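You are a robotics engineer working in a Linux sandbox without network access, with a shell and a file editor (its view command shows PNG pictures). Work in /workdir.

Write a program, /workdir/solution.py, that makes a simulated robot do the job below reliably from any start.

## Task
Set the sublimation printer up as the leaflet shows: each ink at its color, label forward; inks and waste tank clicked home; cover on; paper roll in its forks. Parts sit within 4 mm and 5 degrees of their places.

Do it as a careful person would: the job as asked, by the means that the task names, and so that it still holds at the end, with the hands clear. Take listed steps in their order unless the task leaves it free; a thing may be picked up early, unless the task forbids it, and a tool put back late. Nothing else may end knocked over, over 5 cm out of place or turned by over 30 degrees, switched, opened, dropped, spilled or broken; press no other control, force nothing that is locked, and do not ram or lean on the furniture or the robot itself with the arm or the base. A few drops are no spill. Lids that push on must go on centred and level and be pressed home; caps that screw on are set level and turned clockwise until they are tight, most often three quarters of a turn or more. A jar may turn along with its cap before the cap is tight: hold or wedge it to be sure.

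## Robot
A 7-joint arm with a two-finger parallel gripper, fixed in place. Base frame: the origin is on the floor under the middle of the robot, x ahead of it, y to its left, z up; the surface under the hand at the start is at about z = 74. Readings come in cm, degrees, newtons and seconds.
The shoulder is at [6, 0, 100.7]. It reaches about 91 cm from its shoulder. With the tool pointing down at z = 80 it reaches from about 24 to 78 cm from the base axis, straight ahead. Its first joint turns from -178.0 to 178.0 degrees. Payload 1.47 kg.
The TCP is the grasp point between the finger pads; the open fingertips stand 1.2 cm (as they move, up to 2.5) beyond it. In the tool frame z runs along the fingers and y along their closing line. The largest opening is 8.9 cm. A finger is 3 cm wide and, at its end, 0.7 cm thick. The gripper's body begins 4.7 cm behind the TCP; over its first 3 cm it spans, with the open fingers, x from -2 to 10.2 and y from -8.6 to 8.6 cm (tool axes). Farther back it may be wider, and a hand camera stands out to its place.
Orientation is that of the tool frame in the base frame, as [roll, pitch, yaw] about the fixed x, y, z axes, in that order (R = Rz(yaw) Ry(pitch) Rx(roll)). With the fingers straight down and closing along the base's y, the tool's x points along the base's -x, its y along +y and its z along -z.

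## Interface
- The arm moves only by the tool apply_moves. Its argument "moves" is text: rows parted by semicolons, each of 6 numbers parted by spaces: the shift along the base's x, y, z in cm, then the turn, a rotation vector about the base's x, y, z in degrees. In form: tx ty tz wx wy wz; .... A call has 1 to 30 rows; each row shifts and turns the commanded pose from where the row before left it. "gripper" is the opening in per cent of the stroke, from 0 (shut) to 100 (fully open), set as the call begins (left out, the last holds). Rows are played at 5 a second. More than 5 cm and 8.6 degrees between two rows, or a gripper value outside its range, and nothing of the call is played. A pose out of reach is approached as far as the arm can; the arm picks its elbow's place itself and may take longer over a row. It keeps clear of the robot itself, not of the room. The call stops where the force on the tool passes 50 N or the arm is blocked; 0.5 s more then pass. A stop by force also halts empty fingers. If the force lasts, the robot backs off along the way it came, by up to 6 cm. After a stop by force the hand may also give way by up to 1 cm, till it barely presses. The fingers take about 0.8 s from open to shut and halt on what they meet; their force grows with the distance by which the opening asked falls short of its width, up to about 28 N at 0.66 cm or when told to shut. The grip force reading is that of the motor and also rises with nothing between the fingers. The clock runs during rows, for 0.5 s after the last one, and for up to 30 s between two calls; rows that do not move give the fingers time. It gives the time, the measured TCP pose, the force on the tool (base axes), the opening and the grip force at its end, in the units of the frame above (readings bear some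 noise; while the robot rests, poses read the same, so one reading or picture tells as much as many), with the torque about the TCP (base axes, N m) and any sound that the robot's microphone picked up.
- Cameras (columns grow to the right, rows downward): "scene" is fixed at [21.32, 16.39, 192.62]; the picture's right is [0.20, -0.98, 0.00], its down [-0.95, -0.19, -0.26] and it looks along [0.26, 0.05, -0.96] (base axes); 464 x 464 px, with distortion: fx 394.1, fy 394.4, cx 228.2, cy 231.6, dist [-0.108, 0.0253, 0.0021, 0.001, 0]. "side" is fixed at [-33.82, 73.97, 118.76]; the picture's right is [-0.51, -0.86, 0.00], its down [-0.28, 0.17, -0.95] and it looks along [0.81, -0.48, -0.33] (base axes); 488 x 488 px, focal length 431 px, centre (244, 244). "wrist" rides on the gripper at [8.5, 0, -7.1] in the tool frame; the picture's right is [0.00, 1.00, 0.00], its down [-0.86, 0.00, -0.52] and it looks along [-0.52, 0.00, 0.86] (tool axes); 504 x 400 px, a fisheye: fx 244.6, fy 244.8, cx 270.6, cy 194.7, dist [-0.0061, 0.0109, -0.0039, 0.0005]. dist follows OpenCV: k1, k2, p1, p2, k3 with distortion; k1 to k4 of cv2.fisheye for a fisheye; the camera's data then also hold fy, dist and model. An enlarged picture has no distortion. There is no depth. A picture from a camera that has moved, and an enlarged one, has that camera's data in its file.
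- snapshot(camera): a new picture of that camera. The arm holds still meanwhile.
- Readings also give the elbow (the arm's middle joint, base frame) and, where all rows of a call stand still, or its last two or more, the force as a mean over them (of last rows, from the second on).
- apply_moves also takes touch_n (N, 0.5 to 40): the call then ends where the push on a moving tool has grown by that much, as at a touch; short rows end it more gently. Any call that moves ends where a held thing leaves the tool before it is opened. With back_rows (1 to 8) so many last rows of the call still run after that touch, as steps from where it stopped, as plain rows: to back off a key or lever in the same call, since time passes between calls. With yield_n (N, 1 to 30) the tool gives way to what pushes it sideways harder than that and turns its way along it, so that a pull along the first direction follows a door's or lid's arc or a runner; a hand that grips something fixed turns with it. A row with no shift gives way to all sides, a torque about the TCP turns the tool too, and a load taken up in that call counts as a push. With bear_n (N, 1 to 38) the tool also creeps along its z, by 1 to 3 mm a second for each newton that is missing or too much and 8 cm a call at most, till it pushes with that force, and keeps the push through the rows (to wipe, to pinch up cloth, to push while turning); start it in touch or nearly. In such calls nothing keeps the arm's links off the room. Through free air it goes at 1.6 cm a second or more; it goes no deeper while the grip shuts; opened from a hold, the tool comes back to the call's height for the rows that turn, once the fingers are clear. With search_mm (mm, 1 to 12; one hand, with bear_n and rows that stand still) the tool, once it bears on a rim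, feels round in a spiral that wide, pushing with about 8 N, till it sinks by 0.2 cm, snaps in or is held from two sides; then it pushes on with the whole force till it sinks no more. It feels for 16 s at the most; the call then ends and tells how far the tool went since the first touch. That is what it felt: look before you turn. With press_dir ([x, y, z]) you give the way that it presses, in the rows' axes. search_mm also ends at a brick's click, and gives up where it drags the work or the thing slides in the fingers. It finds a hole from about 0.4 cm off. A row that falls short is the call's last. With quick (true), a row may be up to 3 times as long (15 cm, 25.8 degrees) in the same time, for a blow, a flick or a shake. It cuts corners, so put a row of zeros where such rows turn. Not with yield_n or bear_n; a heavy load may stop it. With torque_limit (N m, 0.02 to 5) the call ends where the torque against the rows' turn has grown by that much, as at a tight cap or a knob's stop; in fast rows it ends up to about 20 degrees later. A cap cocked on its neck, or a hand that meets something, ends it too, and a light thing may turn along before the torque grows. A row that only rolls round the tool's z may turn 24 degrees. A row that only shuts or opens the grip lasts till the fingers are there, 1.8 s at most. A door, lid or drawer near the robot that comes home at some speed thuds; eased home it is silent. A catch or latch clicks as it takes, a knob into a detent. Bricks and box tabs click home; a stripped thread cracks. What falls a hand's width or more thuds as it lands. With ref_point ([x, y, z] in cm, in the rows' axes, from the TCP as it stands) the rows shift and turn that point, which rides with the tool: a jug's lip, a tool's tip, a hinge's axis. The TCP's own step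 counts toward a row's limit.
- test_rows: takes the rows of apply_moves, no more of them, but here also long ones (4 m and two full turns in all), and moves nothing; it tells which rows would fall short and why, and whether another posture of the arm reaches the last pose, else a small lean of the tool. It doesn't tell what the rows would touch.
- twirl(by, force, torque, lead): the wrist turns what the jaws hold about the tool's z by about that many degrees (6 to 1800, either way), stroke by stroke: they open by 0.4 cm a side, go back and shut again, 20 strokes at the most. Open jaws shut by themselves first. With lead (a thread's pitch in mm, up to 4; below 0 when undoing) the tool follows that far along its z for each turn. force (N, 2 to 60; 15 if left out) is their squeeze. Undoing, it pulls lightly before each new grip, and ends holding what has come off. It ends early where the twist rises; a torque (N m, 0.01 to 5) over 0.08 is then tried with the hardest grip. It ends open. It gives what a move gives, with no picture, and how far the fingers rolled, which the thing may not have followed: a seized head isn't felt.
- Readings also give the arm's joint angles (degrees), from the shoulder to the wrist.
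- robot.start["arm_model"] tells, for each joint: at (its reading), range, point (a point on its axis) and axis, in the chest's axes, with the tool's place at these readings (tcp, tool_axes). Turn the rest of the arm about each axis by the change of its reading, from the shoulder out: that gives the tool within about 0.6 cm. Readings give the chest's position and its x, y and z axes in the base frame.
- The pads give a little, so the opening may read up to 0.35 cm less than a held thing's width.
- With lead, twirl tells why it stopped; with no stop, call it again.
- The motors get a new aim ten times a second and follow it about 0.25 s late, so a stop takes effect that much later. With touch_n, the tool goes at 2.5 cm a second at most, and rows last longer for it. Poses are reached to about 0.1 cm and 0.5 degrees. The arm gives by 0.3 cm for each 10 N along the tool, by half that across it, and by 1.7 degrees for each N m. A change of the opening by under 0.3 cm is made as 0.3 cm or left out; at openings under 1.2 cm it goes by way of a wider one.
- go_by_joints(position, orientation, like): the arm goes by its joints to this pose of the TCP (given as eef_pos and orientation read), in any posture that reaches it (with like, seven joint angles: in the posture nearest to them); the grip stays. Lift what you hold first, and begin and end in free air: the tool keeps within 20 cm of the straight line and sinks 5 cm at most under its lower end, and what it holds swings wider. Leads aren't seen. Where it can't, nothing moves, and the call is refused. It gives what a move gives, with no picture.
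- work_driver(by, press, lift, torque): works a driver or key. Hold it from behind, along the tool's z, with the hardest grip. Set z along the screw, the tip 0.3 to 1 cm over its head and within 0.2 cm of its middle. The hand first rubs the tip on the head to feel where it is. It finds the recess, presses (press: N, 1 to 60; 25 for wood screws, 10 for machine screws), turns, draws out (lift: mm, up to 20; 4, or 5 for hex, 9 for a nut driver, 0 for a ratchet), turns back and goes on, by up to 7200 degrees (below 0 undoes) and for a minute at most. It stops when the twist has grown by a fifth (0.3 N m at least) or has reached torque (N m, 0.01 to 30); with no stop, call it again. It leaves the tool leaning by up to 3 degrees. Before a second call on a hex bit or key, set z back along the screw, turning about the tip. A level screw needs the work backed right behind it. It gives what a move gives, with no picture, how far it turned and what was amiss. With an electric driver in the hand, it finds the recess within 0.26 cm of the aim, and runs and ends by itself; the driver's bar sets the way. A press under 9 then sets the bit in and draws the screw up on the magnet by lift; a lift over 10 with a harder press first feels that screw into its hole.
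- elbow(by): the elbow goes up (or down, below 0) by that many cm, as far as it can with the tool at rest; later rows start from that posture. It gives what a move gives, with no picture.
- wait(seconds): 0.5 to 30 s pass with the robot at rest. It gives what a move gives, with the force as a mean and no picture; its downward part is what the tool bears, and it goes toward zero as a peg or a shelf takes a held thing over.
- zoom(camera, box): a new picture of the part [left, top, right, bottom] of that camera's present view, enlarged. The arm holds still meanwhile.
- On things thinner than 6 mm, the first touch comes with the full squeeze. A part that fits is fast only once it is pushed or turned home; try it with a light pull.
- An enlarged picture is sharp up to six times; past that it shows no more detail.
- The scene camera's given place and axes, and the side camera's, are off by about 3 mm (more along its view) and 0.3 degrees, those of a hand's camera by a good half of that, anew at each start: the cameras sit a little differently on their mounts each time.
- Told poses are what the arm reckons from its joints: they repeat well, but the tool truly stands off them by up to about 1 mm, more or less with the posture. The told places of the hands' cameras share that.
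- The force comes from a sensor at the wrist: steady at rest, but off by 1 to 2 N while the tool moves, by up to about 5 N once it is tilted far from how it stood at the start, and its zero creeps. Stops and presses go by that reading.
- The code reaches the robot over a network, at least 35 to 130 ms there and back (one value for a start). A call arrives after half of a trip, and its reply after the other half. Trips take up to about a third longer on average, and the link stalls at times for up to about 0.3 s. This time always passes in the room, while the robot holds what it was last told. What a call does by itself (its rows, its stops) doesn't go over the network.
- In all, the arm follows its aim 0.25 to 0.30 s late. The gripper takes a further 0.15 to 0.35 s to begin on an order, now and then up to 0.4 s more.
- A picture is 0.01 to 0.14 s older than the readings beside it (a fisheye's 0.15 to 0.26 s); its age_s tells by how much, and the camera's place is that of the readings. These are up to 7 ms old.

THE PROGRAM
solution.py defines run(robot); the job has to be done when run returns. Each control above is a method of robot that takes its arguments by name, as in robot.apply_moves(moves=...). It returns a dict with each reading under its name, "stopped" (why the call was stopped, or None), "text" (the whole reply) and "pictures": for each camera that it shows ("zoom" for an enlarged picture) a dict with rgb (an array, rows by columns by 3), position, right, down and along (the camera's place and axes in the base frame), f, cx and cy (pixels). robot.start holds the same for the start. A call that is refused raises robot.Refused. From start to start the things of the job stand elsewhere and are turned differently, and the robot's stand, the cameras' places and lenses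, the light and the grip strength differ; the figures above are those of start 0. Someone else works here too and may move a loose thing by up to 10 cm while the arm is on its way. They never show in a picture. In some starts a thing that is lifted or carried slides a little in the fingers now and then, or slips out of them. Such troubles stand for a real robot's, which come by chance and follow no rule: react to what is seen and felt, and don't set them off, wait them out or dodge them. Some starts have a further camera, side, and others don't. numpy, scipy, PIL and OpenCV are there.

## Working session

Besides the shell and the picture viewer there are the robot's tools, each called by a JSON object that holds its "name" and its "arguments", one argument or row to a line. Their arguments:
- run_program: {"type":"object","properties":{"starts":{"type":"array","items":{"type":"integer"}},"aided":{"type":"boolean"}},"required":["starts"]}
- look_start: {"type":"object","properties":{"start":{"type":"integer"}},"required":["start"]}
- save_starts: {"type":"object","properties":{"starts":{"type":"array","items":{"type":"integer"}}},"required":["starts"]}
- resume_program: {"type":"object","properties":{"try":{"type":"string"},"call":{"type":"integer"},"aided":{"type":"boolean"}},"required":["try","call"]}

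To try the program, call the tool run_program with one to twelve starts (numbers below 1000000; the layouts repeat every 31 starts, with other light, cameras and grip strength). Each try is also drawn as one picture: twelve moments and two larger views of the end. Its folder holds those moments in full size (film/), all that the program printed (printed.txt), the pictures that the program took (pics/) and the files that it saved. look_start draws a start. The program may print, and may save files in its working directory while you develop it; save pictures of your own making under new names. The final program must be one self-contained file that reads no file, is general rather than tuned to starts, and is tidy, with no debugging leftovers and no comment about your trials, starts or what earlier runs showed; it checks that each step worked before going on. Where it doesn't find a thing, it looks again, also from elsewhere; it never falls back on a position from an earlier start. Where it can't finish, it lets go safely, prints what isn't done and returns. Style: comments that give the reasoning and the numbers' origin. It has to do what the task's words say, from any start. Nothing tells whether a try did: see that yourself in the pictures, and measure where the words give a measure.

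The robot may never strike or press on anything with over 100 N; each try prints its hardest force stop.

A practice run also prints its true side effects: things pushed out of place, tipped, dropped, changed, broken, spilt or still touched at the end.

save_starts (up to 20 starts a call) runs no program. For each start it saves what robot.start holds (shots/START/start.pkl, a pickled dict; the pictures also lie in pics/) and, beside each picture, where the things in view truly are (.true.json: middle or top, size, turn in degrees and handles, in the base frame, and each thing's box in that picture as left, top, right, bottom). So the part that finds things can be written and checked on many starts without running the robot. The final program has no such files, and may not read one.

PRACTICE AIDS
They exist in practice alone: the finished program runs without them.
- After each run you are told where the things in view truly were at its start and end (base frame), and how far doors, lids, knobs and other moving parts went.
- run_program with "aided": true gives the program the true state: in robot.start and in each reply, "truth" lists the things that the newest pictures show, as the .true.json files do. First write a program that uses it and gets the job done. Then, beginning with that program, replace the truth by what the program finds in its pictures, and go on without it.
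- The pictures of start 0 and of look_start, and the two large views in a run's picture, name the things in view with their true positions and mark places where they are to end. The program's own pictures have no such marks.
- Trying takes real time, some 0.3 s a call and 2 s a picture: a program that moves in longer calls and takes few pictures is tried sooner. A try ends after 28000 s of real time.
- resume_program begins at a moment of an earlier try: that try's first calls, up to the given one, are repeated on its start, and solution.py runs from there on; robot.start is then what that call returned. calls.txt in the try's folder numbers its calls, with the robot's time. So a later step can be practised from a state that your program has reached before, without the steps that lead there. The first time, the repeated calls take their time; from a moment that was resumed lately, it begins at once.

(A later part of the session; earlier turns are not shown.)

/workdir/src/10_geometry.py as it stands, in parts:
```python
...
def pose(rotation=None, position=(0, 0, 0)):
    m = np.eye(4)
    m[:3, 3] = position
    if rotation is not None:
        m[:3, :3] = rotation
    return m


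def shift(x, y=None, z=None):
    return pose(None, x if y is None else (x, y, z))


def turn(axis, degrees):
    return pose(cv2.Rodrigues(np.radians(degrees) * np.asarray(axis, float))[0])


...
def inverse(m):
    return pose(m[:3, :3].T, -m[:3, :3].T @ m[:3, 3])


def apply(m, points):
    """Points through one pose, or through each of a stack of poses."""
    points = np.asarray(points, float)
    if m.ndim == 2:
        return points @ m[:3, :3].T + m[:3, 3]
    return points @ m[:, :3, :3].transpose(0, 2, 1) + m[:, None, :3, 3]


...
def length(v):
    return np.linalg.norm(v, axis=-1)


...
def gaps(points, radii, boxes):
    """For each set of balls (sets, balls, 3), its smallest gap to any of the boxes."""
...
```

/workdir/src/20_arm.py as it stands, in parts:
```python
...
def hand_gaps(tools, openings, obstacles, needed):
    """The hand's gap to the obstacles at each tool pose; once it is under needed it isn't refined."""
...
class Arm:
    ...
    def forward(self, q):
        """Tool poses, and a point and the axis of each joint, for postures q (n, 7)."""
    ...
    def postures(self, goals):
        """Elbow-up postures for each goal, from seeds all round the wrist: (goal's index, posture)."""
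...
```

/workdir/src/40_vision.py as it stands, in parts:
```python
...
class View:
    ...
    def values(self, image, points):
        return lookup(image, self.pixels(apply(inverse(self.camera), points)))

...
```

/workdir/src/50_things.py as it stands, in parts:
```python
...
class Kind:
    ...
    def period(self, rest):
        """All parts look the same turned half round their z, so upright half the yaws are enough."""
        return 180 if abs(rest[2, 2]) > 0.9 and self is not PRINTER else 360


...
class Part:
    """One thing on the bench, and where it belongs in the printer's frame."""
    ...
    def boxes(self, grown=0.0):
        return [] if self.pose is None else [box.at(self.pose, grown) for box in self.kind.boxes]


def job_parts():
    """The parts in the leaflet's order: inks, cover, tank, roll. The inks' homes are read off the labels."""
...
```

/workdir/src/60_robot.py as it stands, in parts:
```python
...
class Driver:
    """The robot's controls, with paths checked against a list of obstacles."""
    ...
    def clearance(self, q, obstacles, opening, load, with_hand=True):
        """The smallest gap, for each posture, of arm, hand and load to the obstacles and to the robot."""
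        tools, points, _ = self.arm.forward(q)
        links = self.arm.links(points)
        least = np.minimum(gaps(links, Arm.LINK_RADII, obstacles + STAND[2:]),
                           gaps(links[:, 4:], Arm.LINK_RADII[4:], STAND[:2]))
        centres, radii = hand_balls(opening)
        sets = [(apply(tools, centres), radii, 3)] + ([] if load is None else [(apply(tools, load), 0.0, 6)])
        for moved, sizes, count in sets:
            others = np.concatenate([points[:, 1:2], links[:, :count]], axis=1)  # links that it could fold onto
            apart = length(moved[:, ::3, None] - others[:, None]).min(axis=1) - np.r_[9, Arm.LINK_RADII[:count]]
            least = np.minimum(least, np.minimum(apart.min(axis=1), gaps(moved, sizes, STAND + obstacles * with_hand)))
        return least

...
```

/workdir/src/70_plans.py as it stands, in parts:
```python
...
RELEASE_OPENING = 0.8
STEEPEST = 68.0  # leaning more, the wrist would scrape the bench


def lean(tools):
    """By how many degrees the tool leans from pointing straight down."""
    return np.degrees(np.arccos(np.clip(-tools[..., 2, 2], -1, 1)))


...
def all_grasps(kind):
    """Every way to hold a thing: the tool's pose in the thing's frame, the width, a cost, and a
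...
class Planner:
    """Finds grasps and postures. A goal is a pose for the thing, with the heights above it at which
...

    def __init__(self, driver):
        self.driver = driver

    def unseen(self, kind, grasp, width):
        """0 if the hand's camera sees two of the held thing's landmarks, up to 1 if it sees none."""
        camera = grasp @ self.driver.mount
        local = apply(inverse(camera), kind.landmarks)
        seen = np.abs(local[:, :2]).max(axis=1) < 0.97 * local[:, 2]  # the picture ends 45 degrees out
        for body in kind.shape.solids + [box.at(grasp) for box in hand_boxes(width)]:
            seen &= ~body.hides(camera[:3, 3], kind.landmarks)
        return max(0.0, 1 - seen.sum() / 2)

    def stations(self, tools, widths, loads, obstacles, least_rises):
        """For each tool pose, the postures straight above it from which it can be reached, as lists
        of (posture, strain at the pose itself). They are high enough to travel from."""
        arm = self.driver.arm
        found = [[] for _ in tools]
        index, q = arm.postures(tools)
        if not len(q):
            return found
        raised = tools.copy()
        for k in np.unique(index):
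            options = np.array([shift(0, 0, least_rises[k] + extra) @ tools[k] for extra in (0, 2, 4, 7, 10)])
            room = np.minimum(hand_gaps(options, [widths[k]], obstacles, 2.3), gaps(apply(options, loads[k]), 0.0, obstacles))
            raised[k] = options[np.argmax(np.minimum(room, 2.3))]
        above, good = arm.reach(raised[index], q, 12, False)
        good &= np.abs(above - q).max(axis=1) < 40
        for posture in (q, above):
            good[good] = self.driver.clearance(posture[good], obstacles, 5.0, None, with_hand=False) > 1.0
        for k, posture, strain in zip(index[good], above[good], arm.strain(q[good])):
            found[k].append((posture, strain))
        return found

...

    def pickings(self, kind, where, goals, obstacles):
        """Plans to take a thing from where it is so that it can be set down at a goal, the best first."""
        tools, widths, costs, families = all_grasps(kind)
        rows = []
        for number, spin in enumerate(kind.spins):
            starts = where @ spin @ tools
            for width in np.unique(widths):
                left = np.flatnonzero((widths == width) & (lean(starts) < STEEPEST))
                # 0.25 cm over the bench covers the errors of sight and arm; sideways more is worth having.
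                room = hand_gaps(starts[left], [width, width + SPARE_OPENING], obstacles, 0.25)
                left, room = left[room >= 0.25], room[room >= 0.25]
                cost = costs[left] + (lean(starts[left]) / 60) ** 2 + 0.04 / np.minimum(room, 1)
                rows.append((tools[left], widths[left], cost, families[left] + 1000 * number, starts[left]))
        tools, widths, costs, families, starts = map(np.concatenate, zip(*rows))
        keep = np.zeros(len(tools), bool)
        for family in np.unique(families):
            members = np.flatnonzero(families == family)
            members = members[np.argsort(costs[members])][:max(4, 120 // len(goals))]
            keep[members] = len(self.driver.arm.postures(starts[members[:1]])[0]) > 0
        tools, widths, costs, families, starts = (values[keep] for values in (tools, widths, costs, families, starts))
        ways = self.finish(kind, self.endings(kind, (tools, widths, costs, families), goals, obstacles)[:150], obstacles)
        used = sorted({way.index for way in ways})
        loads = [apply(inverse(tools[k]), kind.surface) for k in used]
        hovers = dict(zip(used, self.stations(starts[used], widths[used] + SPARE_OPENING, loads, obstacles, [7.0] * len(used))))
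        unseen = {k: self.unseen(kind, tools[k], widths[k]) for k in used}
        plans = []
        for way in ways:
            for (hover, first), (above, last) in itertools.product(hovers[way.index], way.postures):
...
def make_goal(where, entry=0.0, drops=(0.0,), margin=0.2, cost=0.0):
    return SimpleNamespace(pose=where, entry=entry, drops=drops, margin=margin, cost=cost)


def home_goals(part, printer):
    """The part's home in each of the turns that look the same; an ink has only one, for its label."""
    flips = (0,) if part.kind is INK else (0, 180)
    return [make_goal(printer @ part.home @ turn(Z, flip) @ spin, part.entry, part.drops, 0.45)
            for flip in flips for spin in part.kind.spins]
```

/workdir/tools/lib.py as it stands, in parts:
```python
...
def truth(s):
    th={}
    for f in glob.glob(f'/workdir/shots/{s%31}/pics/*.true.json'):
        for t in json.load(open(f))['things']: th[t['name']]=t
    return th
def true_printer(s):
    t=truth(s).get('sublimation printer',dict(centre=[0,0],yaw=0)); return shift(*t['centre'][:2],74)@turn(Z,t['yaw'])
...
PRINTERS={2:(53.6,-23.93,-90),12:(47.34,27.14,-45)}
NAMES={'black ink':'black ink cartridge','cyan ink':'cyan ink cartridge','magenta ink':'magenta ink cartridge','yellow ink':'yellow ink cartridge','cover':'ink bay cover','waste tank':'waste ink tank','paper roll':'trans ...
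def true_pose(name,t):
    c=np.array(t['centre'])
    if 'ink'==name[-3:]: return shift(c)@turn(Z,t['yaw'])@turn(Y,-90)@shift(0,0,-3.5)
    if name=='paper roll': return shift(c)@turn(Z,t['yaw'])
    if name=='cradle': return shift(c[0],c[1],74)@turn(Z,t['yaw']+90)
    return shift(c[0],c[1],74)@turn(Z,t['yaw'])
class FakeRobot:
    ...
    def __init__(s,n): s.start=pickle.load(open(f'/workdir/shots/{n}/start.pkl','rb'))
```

```bash
cd /workdir; cat > /tmp/t4.py <<'EOF'
exec(open('/workdir/tools/lib.py').read())
print(FakeRobot(0).start['arm_model']['range'])
for s in map(int,sys.argv[1:]):
    th=truth(s)
    if 'sublimation printer' not in th: continue
    P=true_printer(s); d=Driver(FakeRobot(s)); pl=Planner(d)
    parts=job_parts(); cr=Part('cradle',CRADLE,'wood')
    for i in range(4): parts[i].home=shift(SLOT_XS[i],ROW_Y,7.6)
    for p in parts+[cr]: p.pose=true_pose(p.name,th[NAMES[p.name]]) if NAMES[p.name] in th else None
    for p in parts[:4]:
        obs=[b.at(P) for b in PRINTER_BOXES+KEEP_OUT]+[b for o in parts+[cr] if o is not p for b in o.boxes()]
        c=apply(p.pose,INK.middle); rad=c-d.arm.shoulder; cap=p.pose[:3,2]
        ang=(np.degrees(np.arctan2(cap[1],cap[0])-np.arctan2(rad[1],rad[0]))+180)%360-180
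        line=f"{s} {p.name[:3]} r{length(rad[:2]):.0f} cap{ang:.0f} at{apply(inverse(P),c)[:2].round()}"
        tools,widths,costs,fam=all_grasps(INK)
        for tilt in (15,30,45,60):
            st=p.pose@tools
            m=(widths==5)&(np.abs(lean(st)-tilt)<1)&(tools[:,2,2]<0)&(st[:,2,0]>0)
            g=hand_gaps(st[m],[5,6.6],obs,.25)>=.25
            e=shift(0,0,1.9)@P@p.home@tools[m]
            h=hand_gaps(e,[5,5.8],obs,.45)>=.45
            ik=d.arm.postures(st[m][:1])[1]; ik2=d.arm.postures(e[:1])[1]
            line+=f" | {tilt}: {g.sum()},{h.sum()},{(g&h).sum()} ik{len(ik)},{len(ik2)}"
            if len(ik): line+=f" cl{d.clearance(ik,obs,5,None,False).max():.0f}"
        print(line,flush=True)
        p.pose=P@p.home
EOF
python /tmp/t4.py 0 1 3 4 5
```

```text
[[-175.0, 175.0], [-116.0, 118.0], [-175.0, 175.0], [-3.0, 181.0], [-175.0, 175.0], [-95.0, 178.0], [-175.0, 175.0]]
0 bla r53 cap-108 at[-32.  -1.] | 15: 39,0,0 ik3,2 cl4 | 30: 21,4,0 ik1,1 cl-0 | 45: 9,67,0 ik3,1 cl-4 | 60: 0,72,0 ik1,1 cl-7
0 cya r30 cap16 at[ -5. -19.] | 15: 13,0,0 ik2,1 cl1 | 30: 0,6,0 ik2,1 cl-2 | 45: 0,40,0 ik2,1 cl-5 | 60: 0,38,0 ik2,2 cl-7
0 mag r32 cap125 at[-15. -18.] | 15: 35,0,0 ik2,1 cl3 | 30: 21,6,0 ik2,1 cl2 | 45: 15,40,5 ik1,1 cl1 | 60: 21,38,7 ik1,1 cl-6
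0 yel r35 cap40 at[  5. -18.] | 15: 4,0,0 ik2,1 cl1 | 30: 0,6,0 ik3,1 cl-1 | 45: 0,40,0 ik3,1 cl-4 | 60: 0,40,0 ik3,1 cl-7
1 bla r45 cap84 at[-37.  -7.] | 15: 39,0,0 ik2,1 cl8 | 30: 23,4,0 ik2,1 cl5 | 45: 17,67,5 ik1,1 cl1 | 60: 0,72,0 ik1,1 cl-1
1 cya r33 cap-68 at[-29. -17.] | 15: 39,0,0 ik1,1 cl3 | 30: 17,6,0 ik1,1 cl-1 | 45: 4,40,0 ik1,1 cl-4 | 60: 0,38,0 ik2,1 cl-7
1 mag r50 cap114 at[-27.   0.] | 15: 39,0,0 ik2,1 cl11 | 30: 23,6,0 ik1,1 cl10 | 45: 17,40,5 ik1,1 cl7 | 60: 21,38,7 ik1,1 cl3
1 yel r31 cap104 at[-16. -18.] | 15: 17,0,0 ik1,1 cl6 | 30: 13,6,0 ik1,1 cl5 | 45: 11,40,5 ik1,1 cl4 | 60: 18,40,9 ik1,1 cl2
3 bla r35 cap-55 at[-25. -18.] | 15: 38,0,0 ik2,1 cl2 | 30: 11,4,0 ik3,1 cl-1 | 45: 0,67,0 ik3,1 cl-4 | 60: 0,72,0 ik3,1 cl-6
3 cya r67 cap-102 at[-23.  16.] | 15: 0,0,0 ik2,1 cl2 | 30: 0,6,0 ik1,1 cl1 | 45: 0,40,0 ik1,1 cl0 | 60: 0,38,0 ik2,1 cl-1
3 mag r52 cap-164 at[-28.  -0.] | 15: 36,0,0 ik3,1 cl3 | 30: 10,6,0 ik6,1 cl-0 | 45: 0,40,0 ik4,1 cl-4 | 60: 0,38,0 ik3,1 cl-2
3 yel r69 cap-77 at[-36.  14.] | 15: 39,0,0 ik1,2 cl3 | 30: 20,6,0 ik0,1 | 45: 0,40,0 ik0,1 | 60: 0,40,0 ik0,1
4 bla r41 cap75 at[-34. -19.] | 15: 39,0,0 ik2,2 cl12 | 30: 23,4,0 ik1,1 cl8 | 45: 17,67,5 ik1,1 cl4 | 60: 3,72,0 ik1,2 cl-0
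4 cya r48 cap-111 at[-26. -10.] | 15: 13,0,0 ik1,2 cl1 | 30: 0,6,0 ik1,1 cl-1 | 45: 0,40,0 ik1,1 cl-3 | 60: 0,38,0 ik1,1 cl-2
4 mag r44 cap-40 at[ -0. -18.] | 15: 0,0,0 ik2,1 cl2 | 30: 0,6,0 ik2,1 cl-1 | 45: 0,40,0 ik1,1 cl-4 | 60: 0,38,0 ik1,1 cl-6
4 yel r59 cap-103 at[-33.   0.] | 15: 26,0,0 ik2,2 cl4 | 30: 13,6,0 ik1,1 cl-0 | 45: 3,40,0 ik1,1 cl-4 | 60: 0,40,0 ik2,1 cl-7
5 bla r65 cap-98 at[-23.   0.] | 15: 0,0,0 ik3,2 cl1 | 30: 0,4,0 ik1,1 cl-1 | 45: 0,67,0 ik1,1 cl-4 | 60: 0,72,0 ik1,1 cl-7
5 cya r49 cap99 at[-10. -16.] | 15: 0,0,0 ik1,2 cl2 | 30: 0,6,0 ik1,1 cl2 | 45: 0,40,0 ik1,1 cl3 | 60: 0,38,0 ik2,2 cl1
5 mag r82 cap11 at[-10.  18.] | 15: 0,0,0 ik0,2 | 30: 0,6,0 ik0,1 | 45: 0,40,0 ik0,1 | 60: 0,38,0 ik0,2
5 yel r50 cap38 at[-25. -14.] | 15: 30,0,0 ik1,0 cl8 | 30: 22,6,0 ik1,2 cl5 | 45: 17,40,5 ik1,1 cl2 | 60: 4,40,0 ik0,2
```

```bash
cd /workdir; python - <<'EOF'
def sub(f,a,b):
    s=open(f).read(); assert s.count(a)==1,(f,a,s.count(a)); open(f,'w').write(s.replace(a,b))
f='src/70_plans.py'
sub(f,'''    def pickings(self, kind, where, goals, obstacles):
        """Plans to take a thing from where it is so that it can be set down at a goal, the best first."""
        tools, widths, costs, families = all_grasps(kind)
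''','''    def usable(self, kind, goals, obstacles):
        """The grasps with which the hand has room at one of the goals."""
        tools, widths, *_ = grasps = all_grasps(kind)
        good = np.zeros(len(tools), bool)
        for goal, width in itertools.product(goals, np.unique(widths)):
            ends = shift(0, 0, max(goal.drops)) @ goal.pose @ tools
            left = ~good & (widths == width) & (lean(ends) < STEEPEST)
            good[left] = hand_gaps(ends[left], [width + RELEASE_OPENING], obstacles, goal.margin) >= goal.margin
        return tuple(values[good] for values in grasps)

    def pickings(self, kind, grasps, where, goals, obstacles):
        """Plans to take a thing from where it is so that it can be set down at a goal, the best first."""
        tools, widths, costs, families = grasps
''')
sub(f,'''        tools, widths, costs, families, starts = map(np.concatenate, zip(*rows))
        keep = np.zeros(len(tools), bool)
        for family in np.unique(families):
            members = np.flatnonzero(families == family)
            members = members[np.argsort(costs[members])][:max(4, 120 // len(goals))]
            keep[members] = len(self.driver.arm.postures(starts[members[:1]])[0]) > 0
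        tools,''','''        if not sum(len(row[0]) for row in rows):
            return []
        tools, widths, costs, families, starts = map(np.concatenate, zip(*rows))
        # The best few of each family that the arm reaches are enough to go on with.
        order = np.argsort(costs)
        members = [order[families[order] == family][:max(3, 60 // len(goals))] for family in np.unique(families)]
        index, q = self.driver.arm.postures(starts[[few[0] for few in members]])
        index = index[self.driver.clearance(q, obstacles, 5.0, None, with_hand=False) > 1.0]
        keep = np.array([k for number in np.unique(index) for k in members[number]], int)
        tools,''')
sub(f,'''    def __init__(self, driver):
        self.driver = driver

''','''    def __init__(self, driver):
        self.driver = driver

    def transfer(self, part, printer, obstacles):
        """Plans to take a part home, or else to the printer's top, turned so that the next grasp can."""
        kind, homes = part.kind, home_goals(part, printer)
        homing = self.usable(kind, homes, obstacles)
        plans = self.pickings(kind, homing, part.pose, homes, obstacles)
        if plans or kind is ROLL:
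            return plans
        for rest in kind.rests:
            stages = []
            for (x, y), yaw in itertools.product(STAGES, range(0, kind.period(rest), 30)):
                where = printer @ shift(x, y, DECK) @ turn(Z, yaw) @ shift(-apply(rest, kind.middle) * [1, 1, 0]) @ rest
                if gaps(apply(shift(0, 0, 0.7) @ where, kind.surface)[None], 0.0, obstacles)[0] > 0.65:
                    onward = self.pickings(kind, homing, where, homes, obstacles)
                    stages.append(make_goal(where, cost=onward[0].cost if onward else 9.0))
            plans += self.pickings(kind, all_grasps(kind), part.pose, sorted(stages, key=lambda goal: goal.cost)[:10], obstacles)
            if any(plan.goal.cost < 9.0 for plan in plans):
                break
        return sorted(plans, key=lambda plan: plan.cost)

''')
sub(f,'''STEEPEST = 68.0  # leaning more, the wrist would scrape the bench
''','''STEEPEST = 68.0  # leaning more, the wrist would scrape the bench
STAGES = ((3.5, -4.5), (0, 6))  # the printer's top is free between bay and well, and between the forks
''')
sub('src/60_robot.py','''        tools, points, _ = self.arm.forward(q)
        links = self.arm.links(points)
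''','''        if not len(q):
            return np.zeros(0)
        tools, points, _ = self.arm.forward(q)
        links = self.arm.links(points)
''')
EOF
cat >> tools/lib.py <<'EOF'
def printer_of(s):
    s%=31
    if s in PRINTERS: x,y,a=PRINTERS[s]; return shift(x,y,74)@turn(Z,a)
    return true_printer(s) if 'sublimation printer' in truth(s) else None
EOF
cat > /tmp/t3.py <<'EOF'
exec(open('/workdir/tools/lib.py').read())
for s in map(int,sys.argv[1:]):
    th=truth(s); P=printer_of(s)
    if P is None: continue
    d=Driver(FakeRobot(s)); pl=Planner(d)
    parts=job_parts(); cr=Part('cradle',CRADLE,'wood')
    for i in range(4): parts[i].home=shift(SLOT_XS[i],ROW_Y,7.6)
    for p in parts+[cr]: p.pose=true_pose(p.name,th[NAMES[p.name]]) if NAMES[p.name] in th else None
    out=[]
    for p in parts:
        obs=[b.at(P) for b in PRINTER_BOXES+KEEP_OUT]+[b for o in parts+[cr] if o is not p for b in o.boxes()]
        t=time.time(); txt=p.name[:3]
        for k in range(3):
            plans=pl.transfer(p,P,obs)
            if not plans: txt+=' NONE'; break
            a=plans[0]; txt+=f" [{a.cost-a.goal.cost:.1f} w{a.width:.1f} {lean(a.start):.0f}/{lean(a.end):.0f}{' d%.1f'%a.drop if a.goal.drops[0]!=a.drop else ''}{' U' if pl.unseen(p.kind,a.grasp,a.width) else ''}]"
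            p.pose=a.goal.pose
            if a.goal.entry: break
        out.append(txt+f" {time.time()-t:.0f}s")
        p.pose=P@p.home
    print(s,' '.join(out),flush=True)
EOF
export OMP_NUM_THREADS=1 OPENBLAS_NUM_THREADS=1; (python /tmp/t3.py 0 1 2 3 4 > /tmp/o1 2>&1 & python /tmp/t3.py 5 6 7 8 9 >/tmp/o2 2>&1; wait); cat /tmp/o1 /tmp/o2
```

```text
0 bla [1.1 w5.0 0/0] [2.8 w5.0 45/45] 20s cya [2.7 w5.0 0/0] [2.8 w5.0 30/60] 12s mag [3.4 w5.0 60/30] 1s yel [1.4 w5.0 0/0] [2.8 w5.0 30/60] 12s cov [1.8 w1.3 0/0] 6s was [3.9 w5.0 30/30 d1.4] 7s pap [1.3 w5.0 15/15] 5s
1 bla [2.9 w5.0 45/45] 3s cya [1.4 w5.0 0/0] [2.9 w5.0 30/60] 14s mag [3.0 w5.0 45/45] 1s yel [3.2 w5.0 45/45] 1s cov [1.7 w1.3 0/0] 4s was [1.4 w1.4 0/0] 6s pap [1.2 w5.0 15/15] 5s
2 bla [3.1 w5.0 45/45] 2s cya [4.1 w5.0 30/60] 1s mag [2.9 w5.0 30/60] 1s yel [3.8 w5.0 60/30] 1s cov [1.7 w1.3 0/0] 4s was [1.5 w1.4 0/0] 4s pap [1.3 w5.0 21/15] 5s
3 bla [1.1 w5.0 0/0] [2.7 w5.0 30/60] 14s cya [2.5 w5.0 15/15] [2.7 w5.0 30/60] 10s mag [1.2 w5.0 0/0] [2.7 w5.0 30/60] 13s yel [1.3 w5.0 0/0] [2.7 w5.0 30/60] 14s cov [1.6 w1.3 0/0] 4s was [2.0 w1.4 0/0] 3s pap [1.1 w5.0 21/15] 6s
4 bla [3.1 w5.0 45/45] 2s cya [1.4 w5.0 0/0] [3.0 w5.0 30/60] 11s mag [1.9 w7.0 0/0] [2.9 w5.0 45/45] 10s yel [4.7 w5.0 30/60 d2.7] 1s cov [2.2 w1.3 0/0] 4s was [2.8 w5.0 0/0 d1.4] 2s pap [2.4 w5.0 41/30] 4s
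5 bla [1.5 w5.0 0/0] [2.9 w5.0 30/60] 15s cya [2.3 w7.0 15/15] [2.9 w5.0 30/60] 9s mag NONE 62s yel [3.5 w5.0 45/45] 1s cov [1.9 w1.3 0/0] 8s was [1.7 w1.4 0/0] 9s pap NONE 2s
6 bla [2.9 w5.0 30/60] 3s cya [2.1 w5.0 30/30] [2.8 w5.0 45/45] 14s mag [1.2 w5.0 0/0] [2.7 w5.0 45/45] 14s yel [3.0 w5.0 30/60] 2s cov [1.6 w1.3 0/0] 2s was [3.0 w1.4 0/0] 3s pap [1.1 w5.0 15/15] 4s
7 bla [1.0 w5.0 0/0] [2.7 w5.0 45/45] 14s cya [3.0 w5.0 30/60] 1s mag [1.4 w5.0 0/0] [2.7 w5.0 30/60] 13s yel [5.5 w5.0 45/45] 1s cov [1.7 w1.3 0/0] 2s was [1.3 w1.4 0/0] 5s pap [1.6 w5.0 21/15] 6s
8 bla [2.9 w5.0 30/60] 2s cya [2.7 w5.0 45/45] 1s mag [1.1 w5.0 0/0] [2.8 w5.0 45/45] 11s yel [3.2 w5.0 60/30] 1s cov [3.0 w6.8 15/15] 4s was [1.4 w1.4 0/0] 5s pap [1.9 w5.0 41/33] 4s
9 bla [3.1 w5.0 45/45] 2s cya [1.4 w5.0 0/0] [2.7 w5.0 45/45] 13s mag [4.2 w5.0 60/30] 1s yel [3.0 w5.0 30/60] 1s cov [1.7 w1.3 0/0] 4s was [2.1 w1.4 15/15] 3s pap [1.1 w5.0 15/15] 6s
```

```bash
cd /workdir; export OMP_NUM_THREADS=1 OPENBLAS_NUM_THREADS=1; (python /tmp/t3.py 10 11 12 14 16 17 18 19 20 > /tmp/o1 2>&1 & python /tmp/t3.py 21 22 23 24 25 27 28 29 30 >/tmp/o2 2>&1; wait); cat /tmp/o1 /tmp/o2 | sed 's/ w5.0//g'; python - <<'EOF'
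exec(open('/workdir/tools/lib.py').read())
P=printer_of(5); d=Driver(FakeRobot(5)); print(apply(inverse(P),d.arm.shoulder).round(1))
for n,t in truth(5).items(): print(n,apply(inverse(P),t['centre']).round(1),t['yaw']+90)
EOF
```

```text
10 bla [2.9 45/45] 7s cya [2.2 15/15] [2.9 30/60] 10s mag [3.0 30/60] 1s yel [2.9 30/60] 1s cov [1.9 w1.3 0/0] 8s was [1.7 w1.4 0/0] 10s pap [1.8 21/15] 7s
11 bla [2.9 30/60] 2s cya [1.1 0/0] [2.8 45/45] 12s mag [5.3 30/60] 1s yel [2.9 30/60] 1s cov [1.5 w1.3 0/0] 5s was [1.3 w1.4 0/0] 5s pap [1.5 21/15] 4s
12 bla [1.0 0/0] [2.8 45/45] 15s cya [1.2 0/0] [2.8 45/45] 13s mag [2.9 45/45] 1s yel [2.9 30/60] 1s cov [1.5 w1.3 0/0] 5s was [1.6 w1.4 0/0] 3s pap [1.9 33/15] 1s
14 bla [1.3 0/0] [2.9 45/45] 14s cya [3.3 30/60] 1s mag [3.3 30/60] 1s yel [3.0 30/60] 1s cov [2.3 w6.8 15/15] 4s was [1.6 w1.4 0/0] 4s pap [1.9 33/15] 5s
16 bla [2.9 30/60] 3s cya [2.9 30/60] 1s mag [1.8 w7.0 0/0] [2.8 30/60] 11s yel [2.9 30/60] 1s cov [2.0 w1.3 0/0] 4s was [1.5 w1.4 0/0] 4s pap [1.5 15/15] 5s
17 bla [1.9 0/0] [2.9 30/60] 13s cya [3.3 45/45] 1s mag [3.2 45/45] 1s yel [3.1 30/60] 1s cov [1.8 w1.3 0/0] 4s was [1.6 w1.4 0/0] 4s pap [1.4 15/15] 6s
18 bla [1.7 w7.0 0/0] [3.0 30/60] 14s cya [6.4 30/60 d2.7] 1s mag [3.3 45/45] 1s yel [3.0 30/60] 1s cov [1.6 w1.3 0/0] 5s was [2.6 0/0] 3s pap [1.6 15/15] 6s
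19 bla [2.2 0/0] [2.8 30/60] 13s cya [2.5 15/15] [2.9 30/60] 11s mag [3.0 30/60] 1s yel [1.3 0/0] [2.8 30/60] 14s cov [3.5 w6.8 15/15] 4s was [1.7 w1.4 0/0] 4s pap [1.4 21/15] 7s
20 bla [3.1 30/60] 2s cya [3.1 45/45] 1s mag [3.0 30/60] 1s yel [2.2 w7.0 0/0] [2.9 30/60] 13s cov [1.8 w1.3 0/0] 4s was [2.3 w1.4 15/15] 3s pap [2.2 41/30] 4s
21 bla [2.9 30/60] 6s cya [2.9 45/45] 1s mag [3.5 45/45] 1s yel [2.2 15/15] [2.7 45/45] 11s cov [1.6 w1.3 0/0] 8s was [2.6 w1.4 15/15] 8s pap [1.1 15/15] 6s
22 bla [3.7 30/60 d2.3] 2s cya [3.1 45/45] 1s mag [3.5 30/60] 1s yel [3.2 30/60] 1s cov [1.8 w1.3 0/0] 4s was [2.2 w1.4 15/15] 1s pap [1.2 15/21] 7s
23 bla [3.1 45/45] 3s cya [2.1 w7.0 15/15] [2.8 45/45] 10s mag [2.9 30/60] 1s yel [5.4 30/60 d2.7] 1s cov [1.7 w1.3 0/0] 4s was [1.3 w1.4 0/0] 6s pap [1.7 30/30] 5s
24 bla [3.6 60/30] 2s cya [3.9 30/60] 1s mag [2.8 45/45] 1s yel [2.9 45/45] 1s cov [1.6 w1.3 0/0] 5s was [1.2 w1.4 0/0] 5s pap [1.6 21/15] 6s
25 bla [4.3 45/45] 2s cya [2.9 30/60] 1s mag [1.2 0/0] [2.8 45/45] 13s yel NONE 91s cov [1.6 w1.3 0/0] 5s was [1.4 w1.4 0/0] 3s pap [1.3 15/15] 7s
27 bla [2.0 w7.0 0/0] [2.9 45/45] 12s cya [1.4 0/0] [2.8 30/60] 12s mag [2.9 30/60] 1s yel [3.3 30/60] 1s cov [1.9 w1.3 0/0] 3s was [1.6 w1.4 0/0] 3s pap [1.6 15/15] 6s
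28 bla [3.0 30/60] 3s cya [2.2 w7.0 0/0] [2.8 30/60] 13s mag [2.9 30/60] 1s yel [1.5 15/15] [2.8 45/45] 15s cov [1.9 w1.3 0/0] 4s was [1.5 w1.4 0/0] 5s pap [1.3 21/15] 7s
29 bla [2.8 15/15] [2.7 45/45] 15s cya [5.6 30/60] 1s mag [1.6 15/15] [2.7 45/45] 14s yel [3.3 45/45] 1s cov [1.5 w1.3 0/0] 5s was [1.6 w1.4 0/0] 5s pap [1.5 33/15] 6s
30 bla [2.4 0/0] [2.8 30/60] 14s cya [3.1 30/60] 1s mag [3.0 30/60] 1s yel [2.9 15/15] [2.8 30/60] 14s cov [2.0 w1.3 0/0] 3s was [1.5 w1.4 0/0] 6s pap [1.4 15/15] 7s
[-19.8 -64.1  26.7]
ink bay cover [-34.    2.2   2.9] 123.0
transfer paper roll [23.4  0.4  2.8] -42.0
waste ink tank [ 11.7 -18.    2.9] 18.0
black ink cartridge [-23.1   0.4   1.1] 220.0
cyan ink cartridge [-10.3 -15.7   1.1] 43.0
magenta ink cartridge [-10.4  17.7   1.1] -41.0
yellow ink cartridge [-24.5 -14.5   1.1] -2.0
sublimation printer [0.  0.  7.8] 45.0
```

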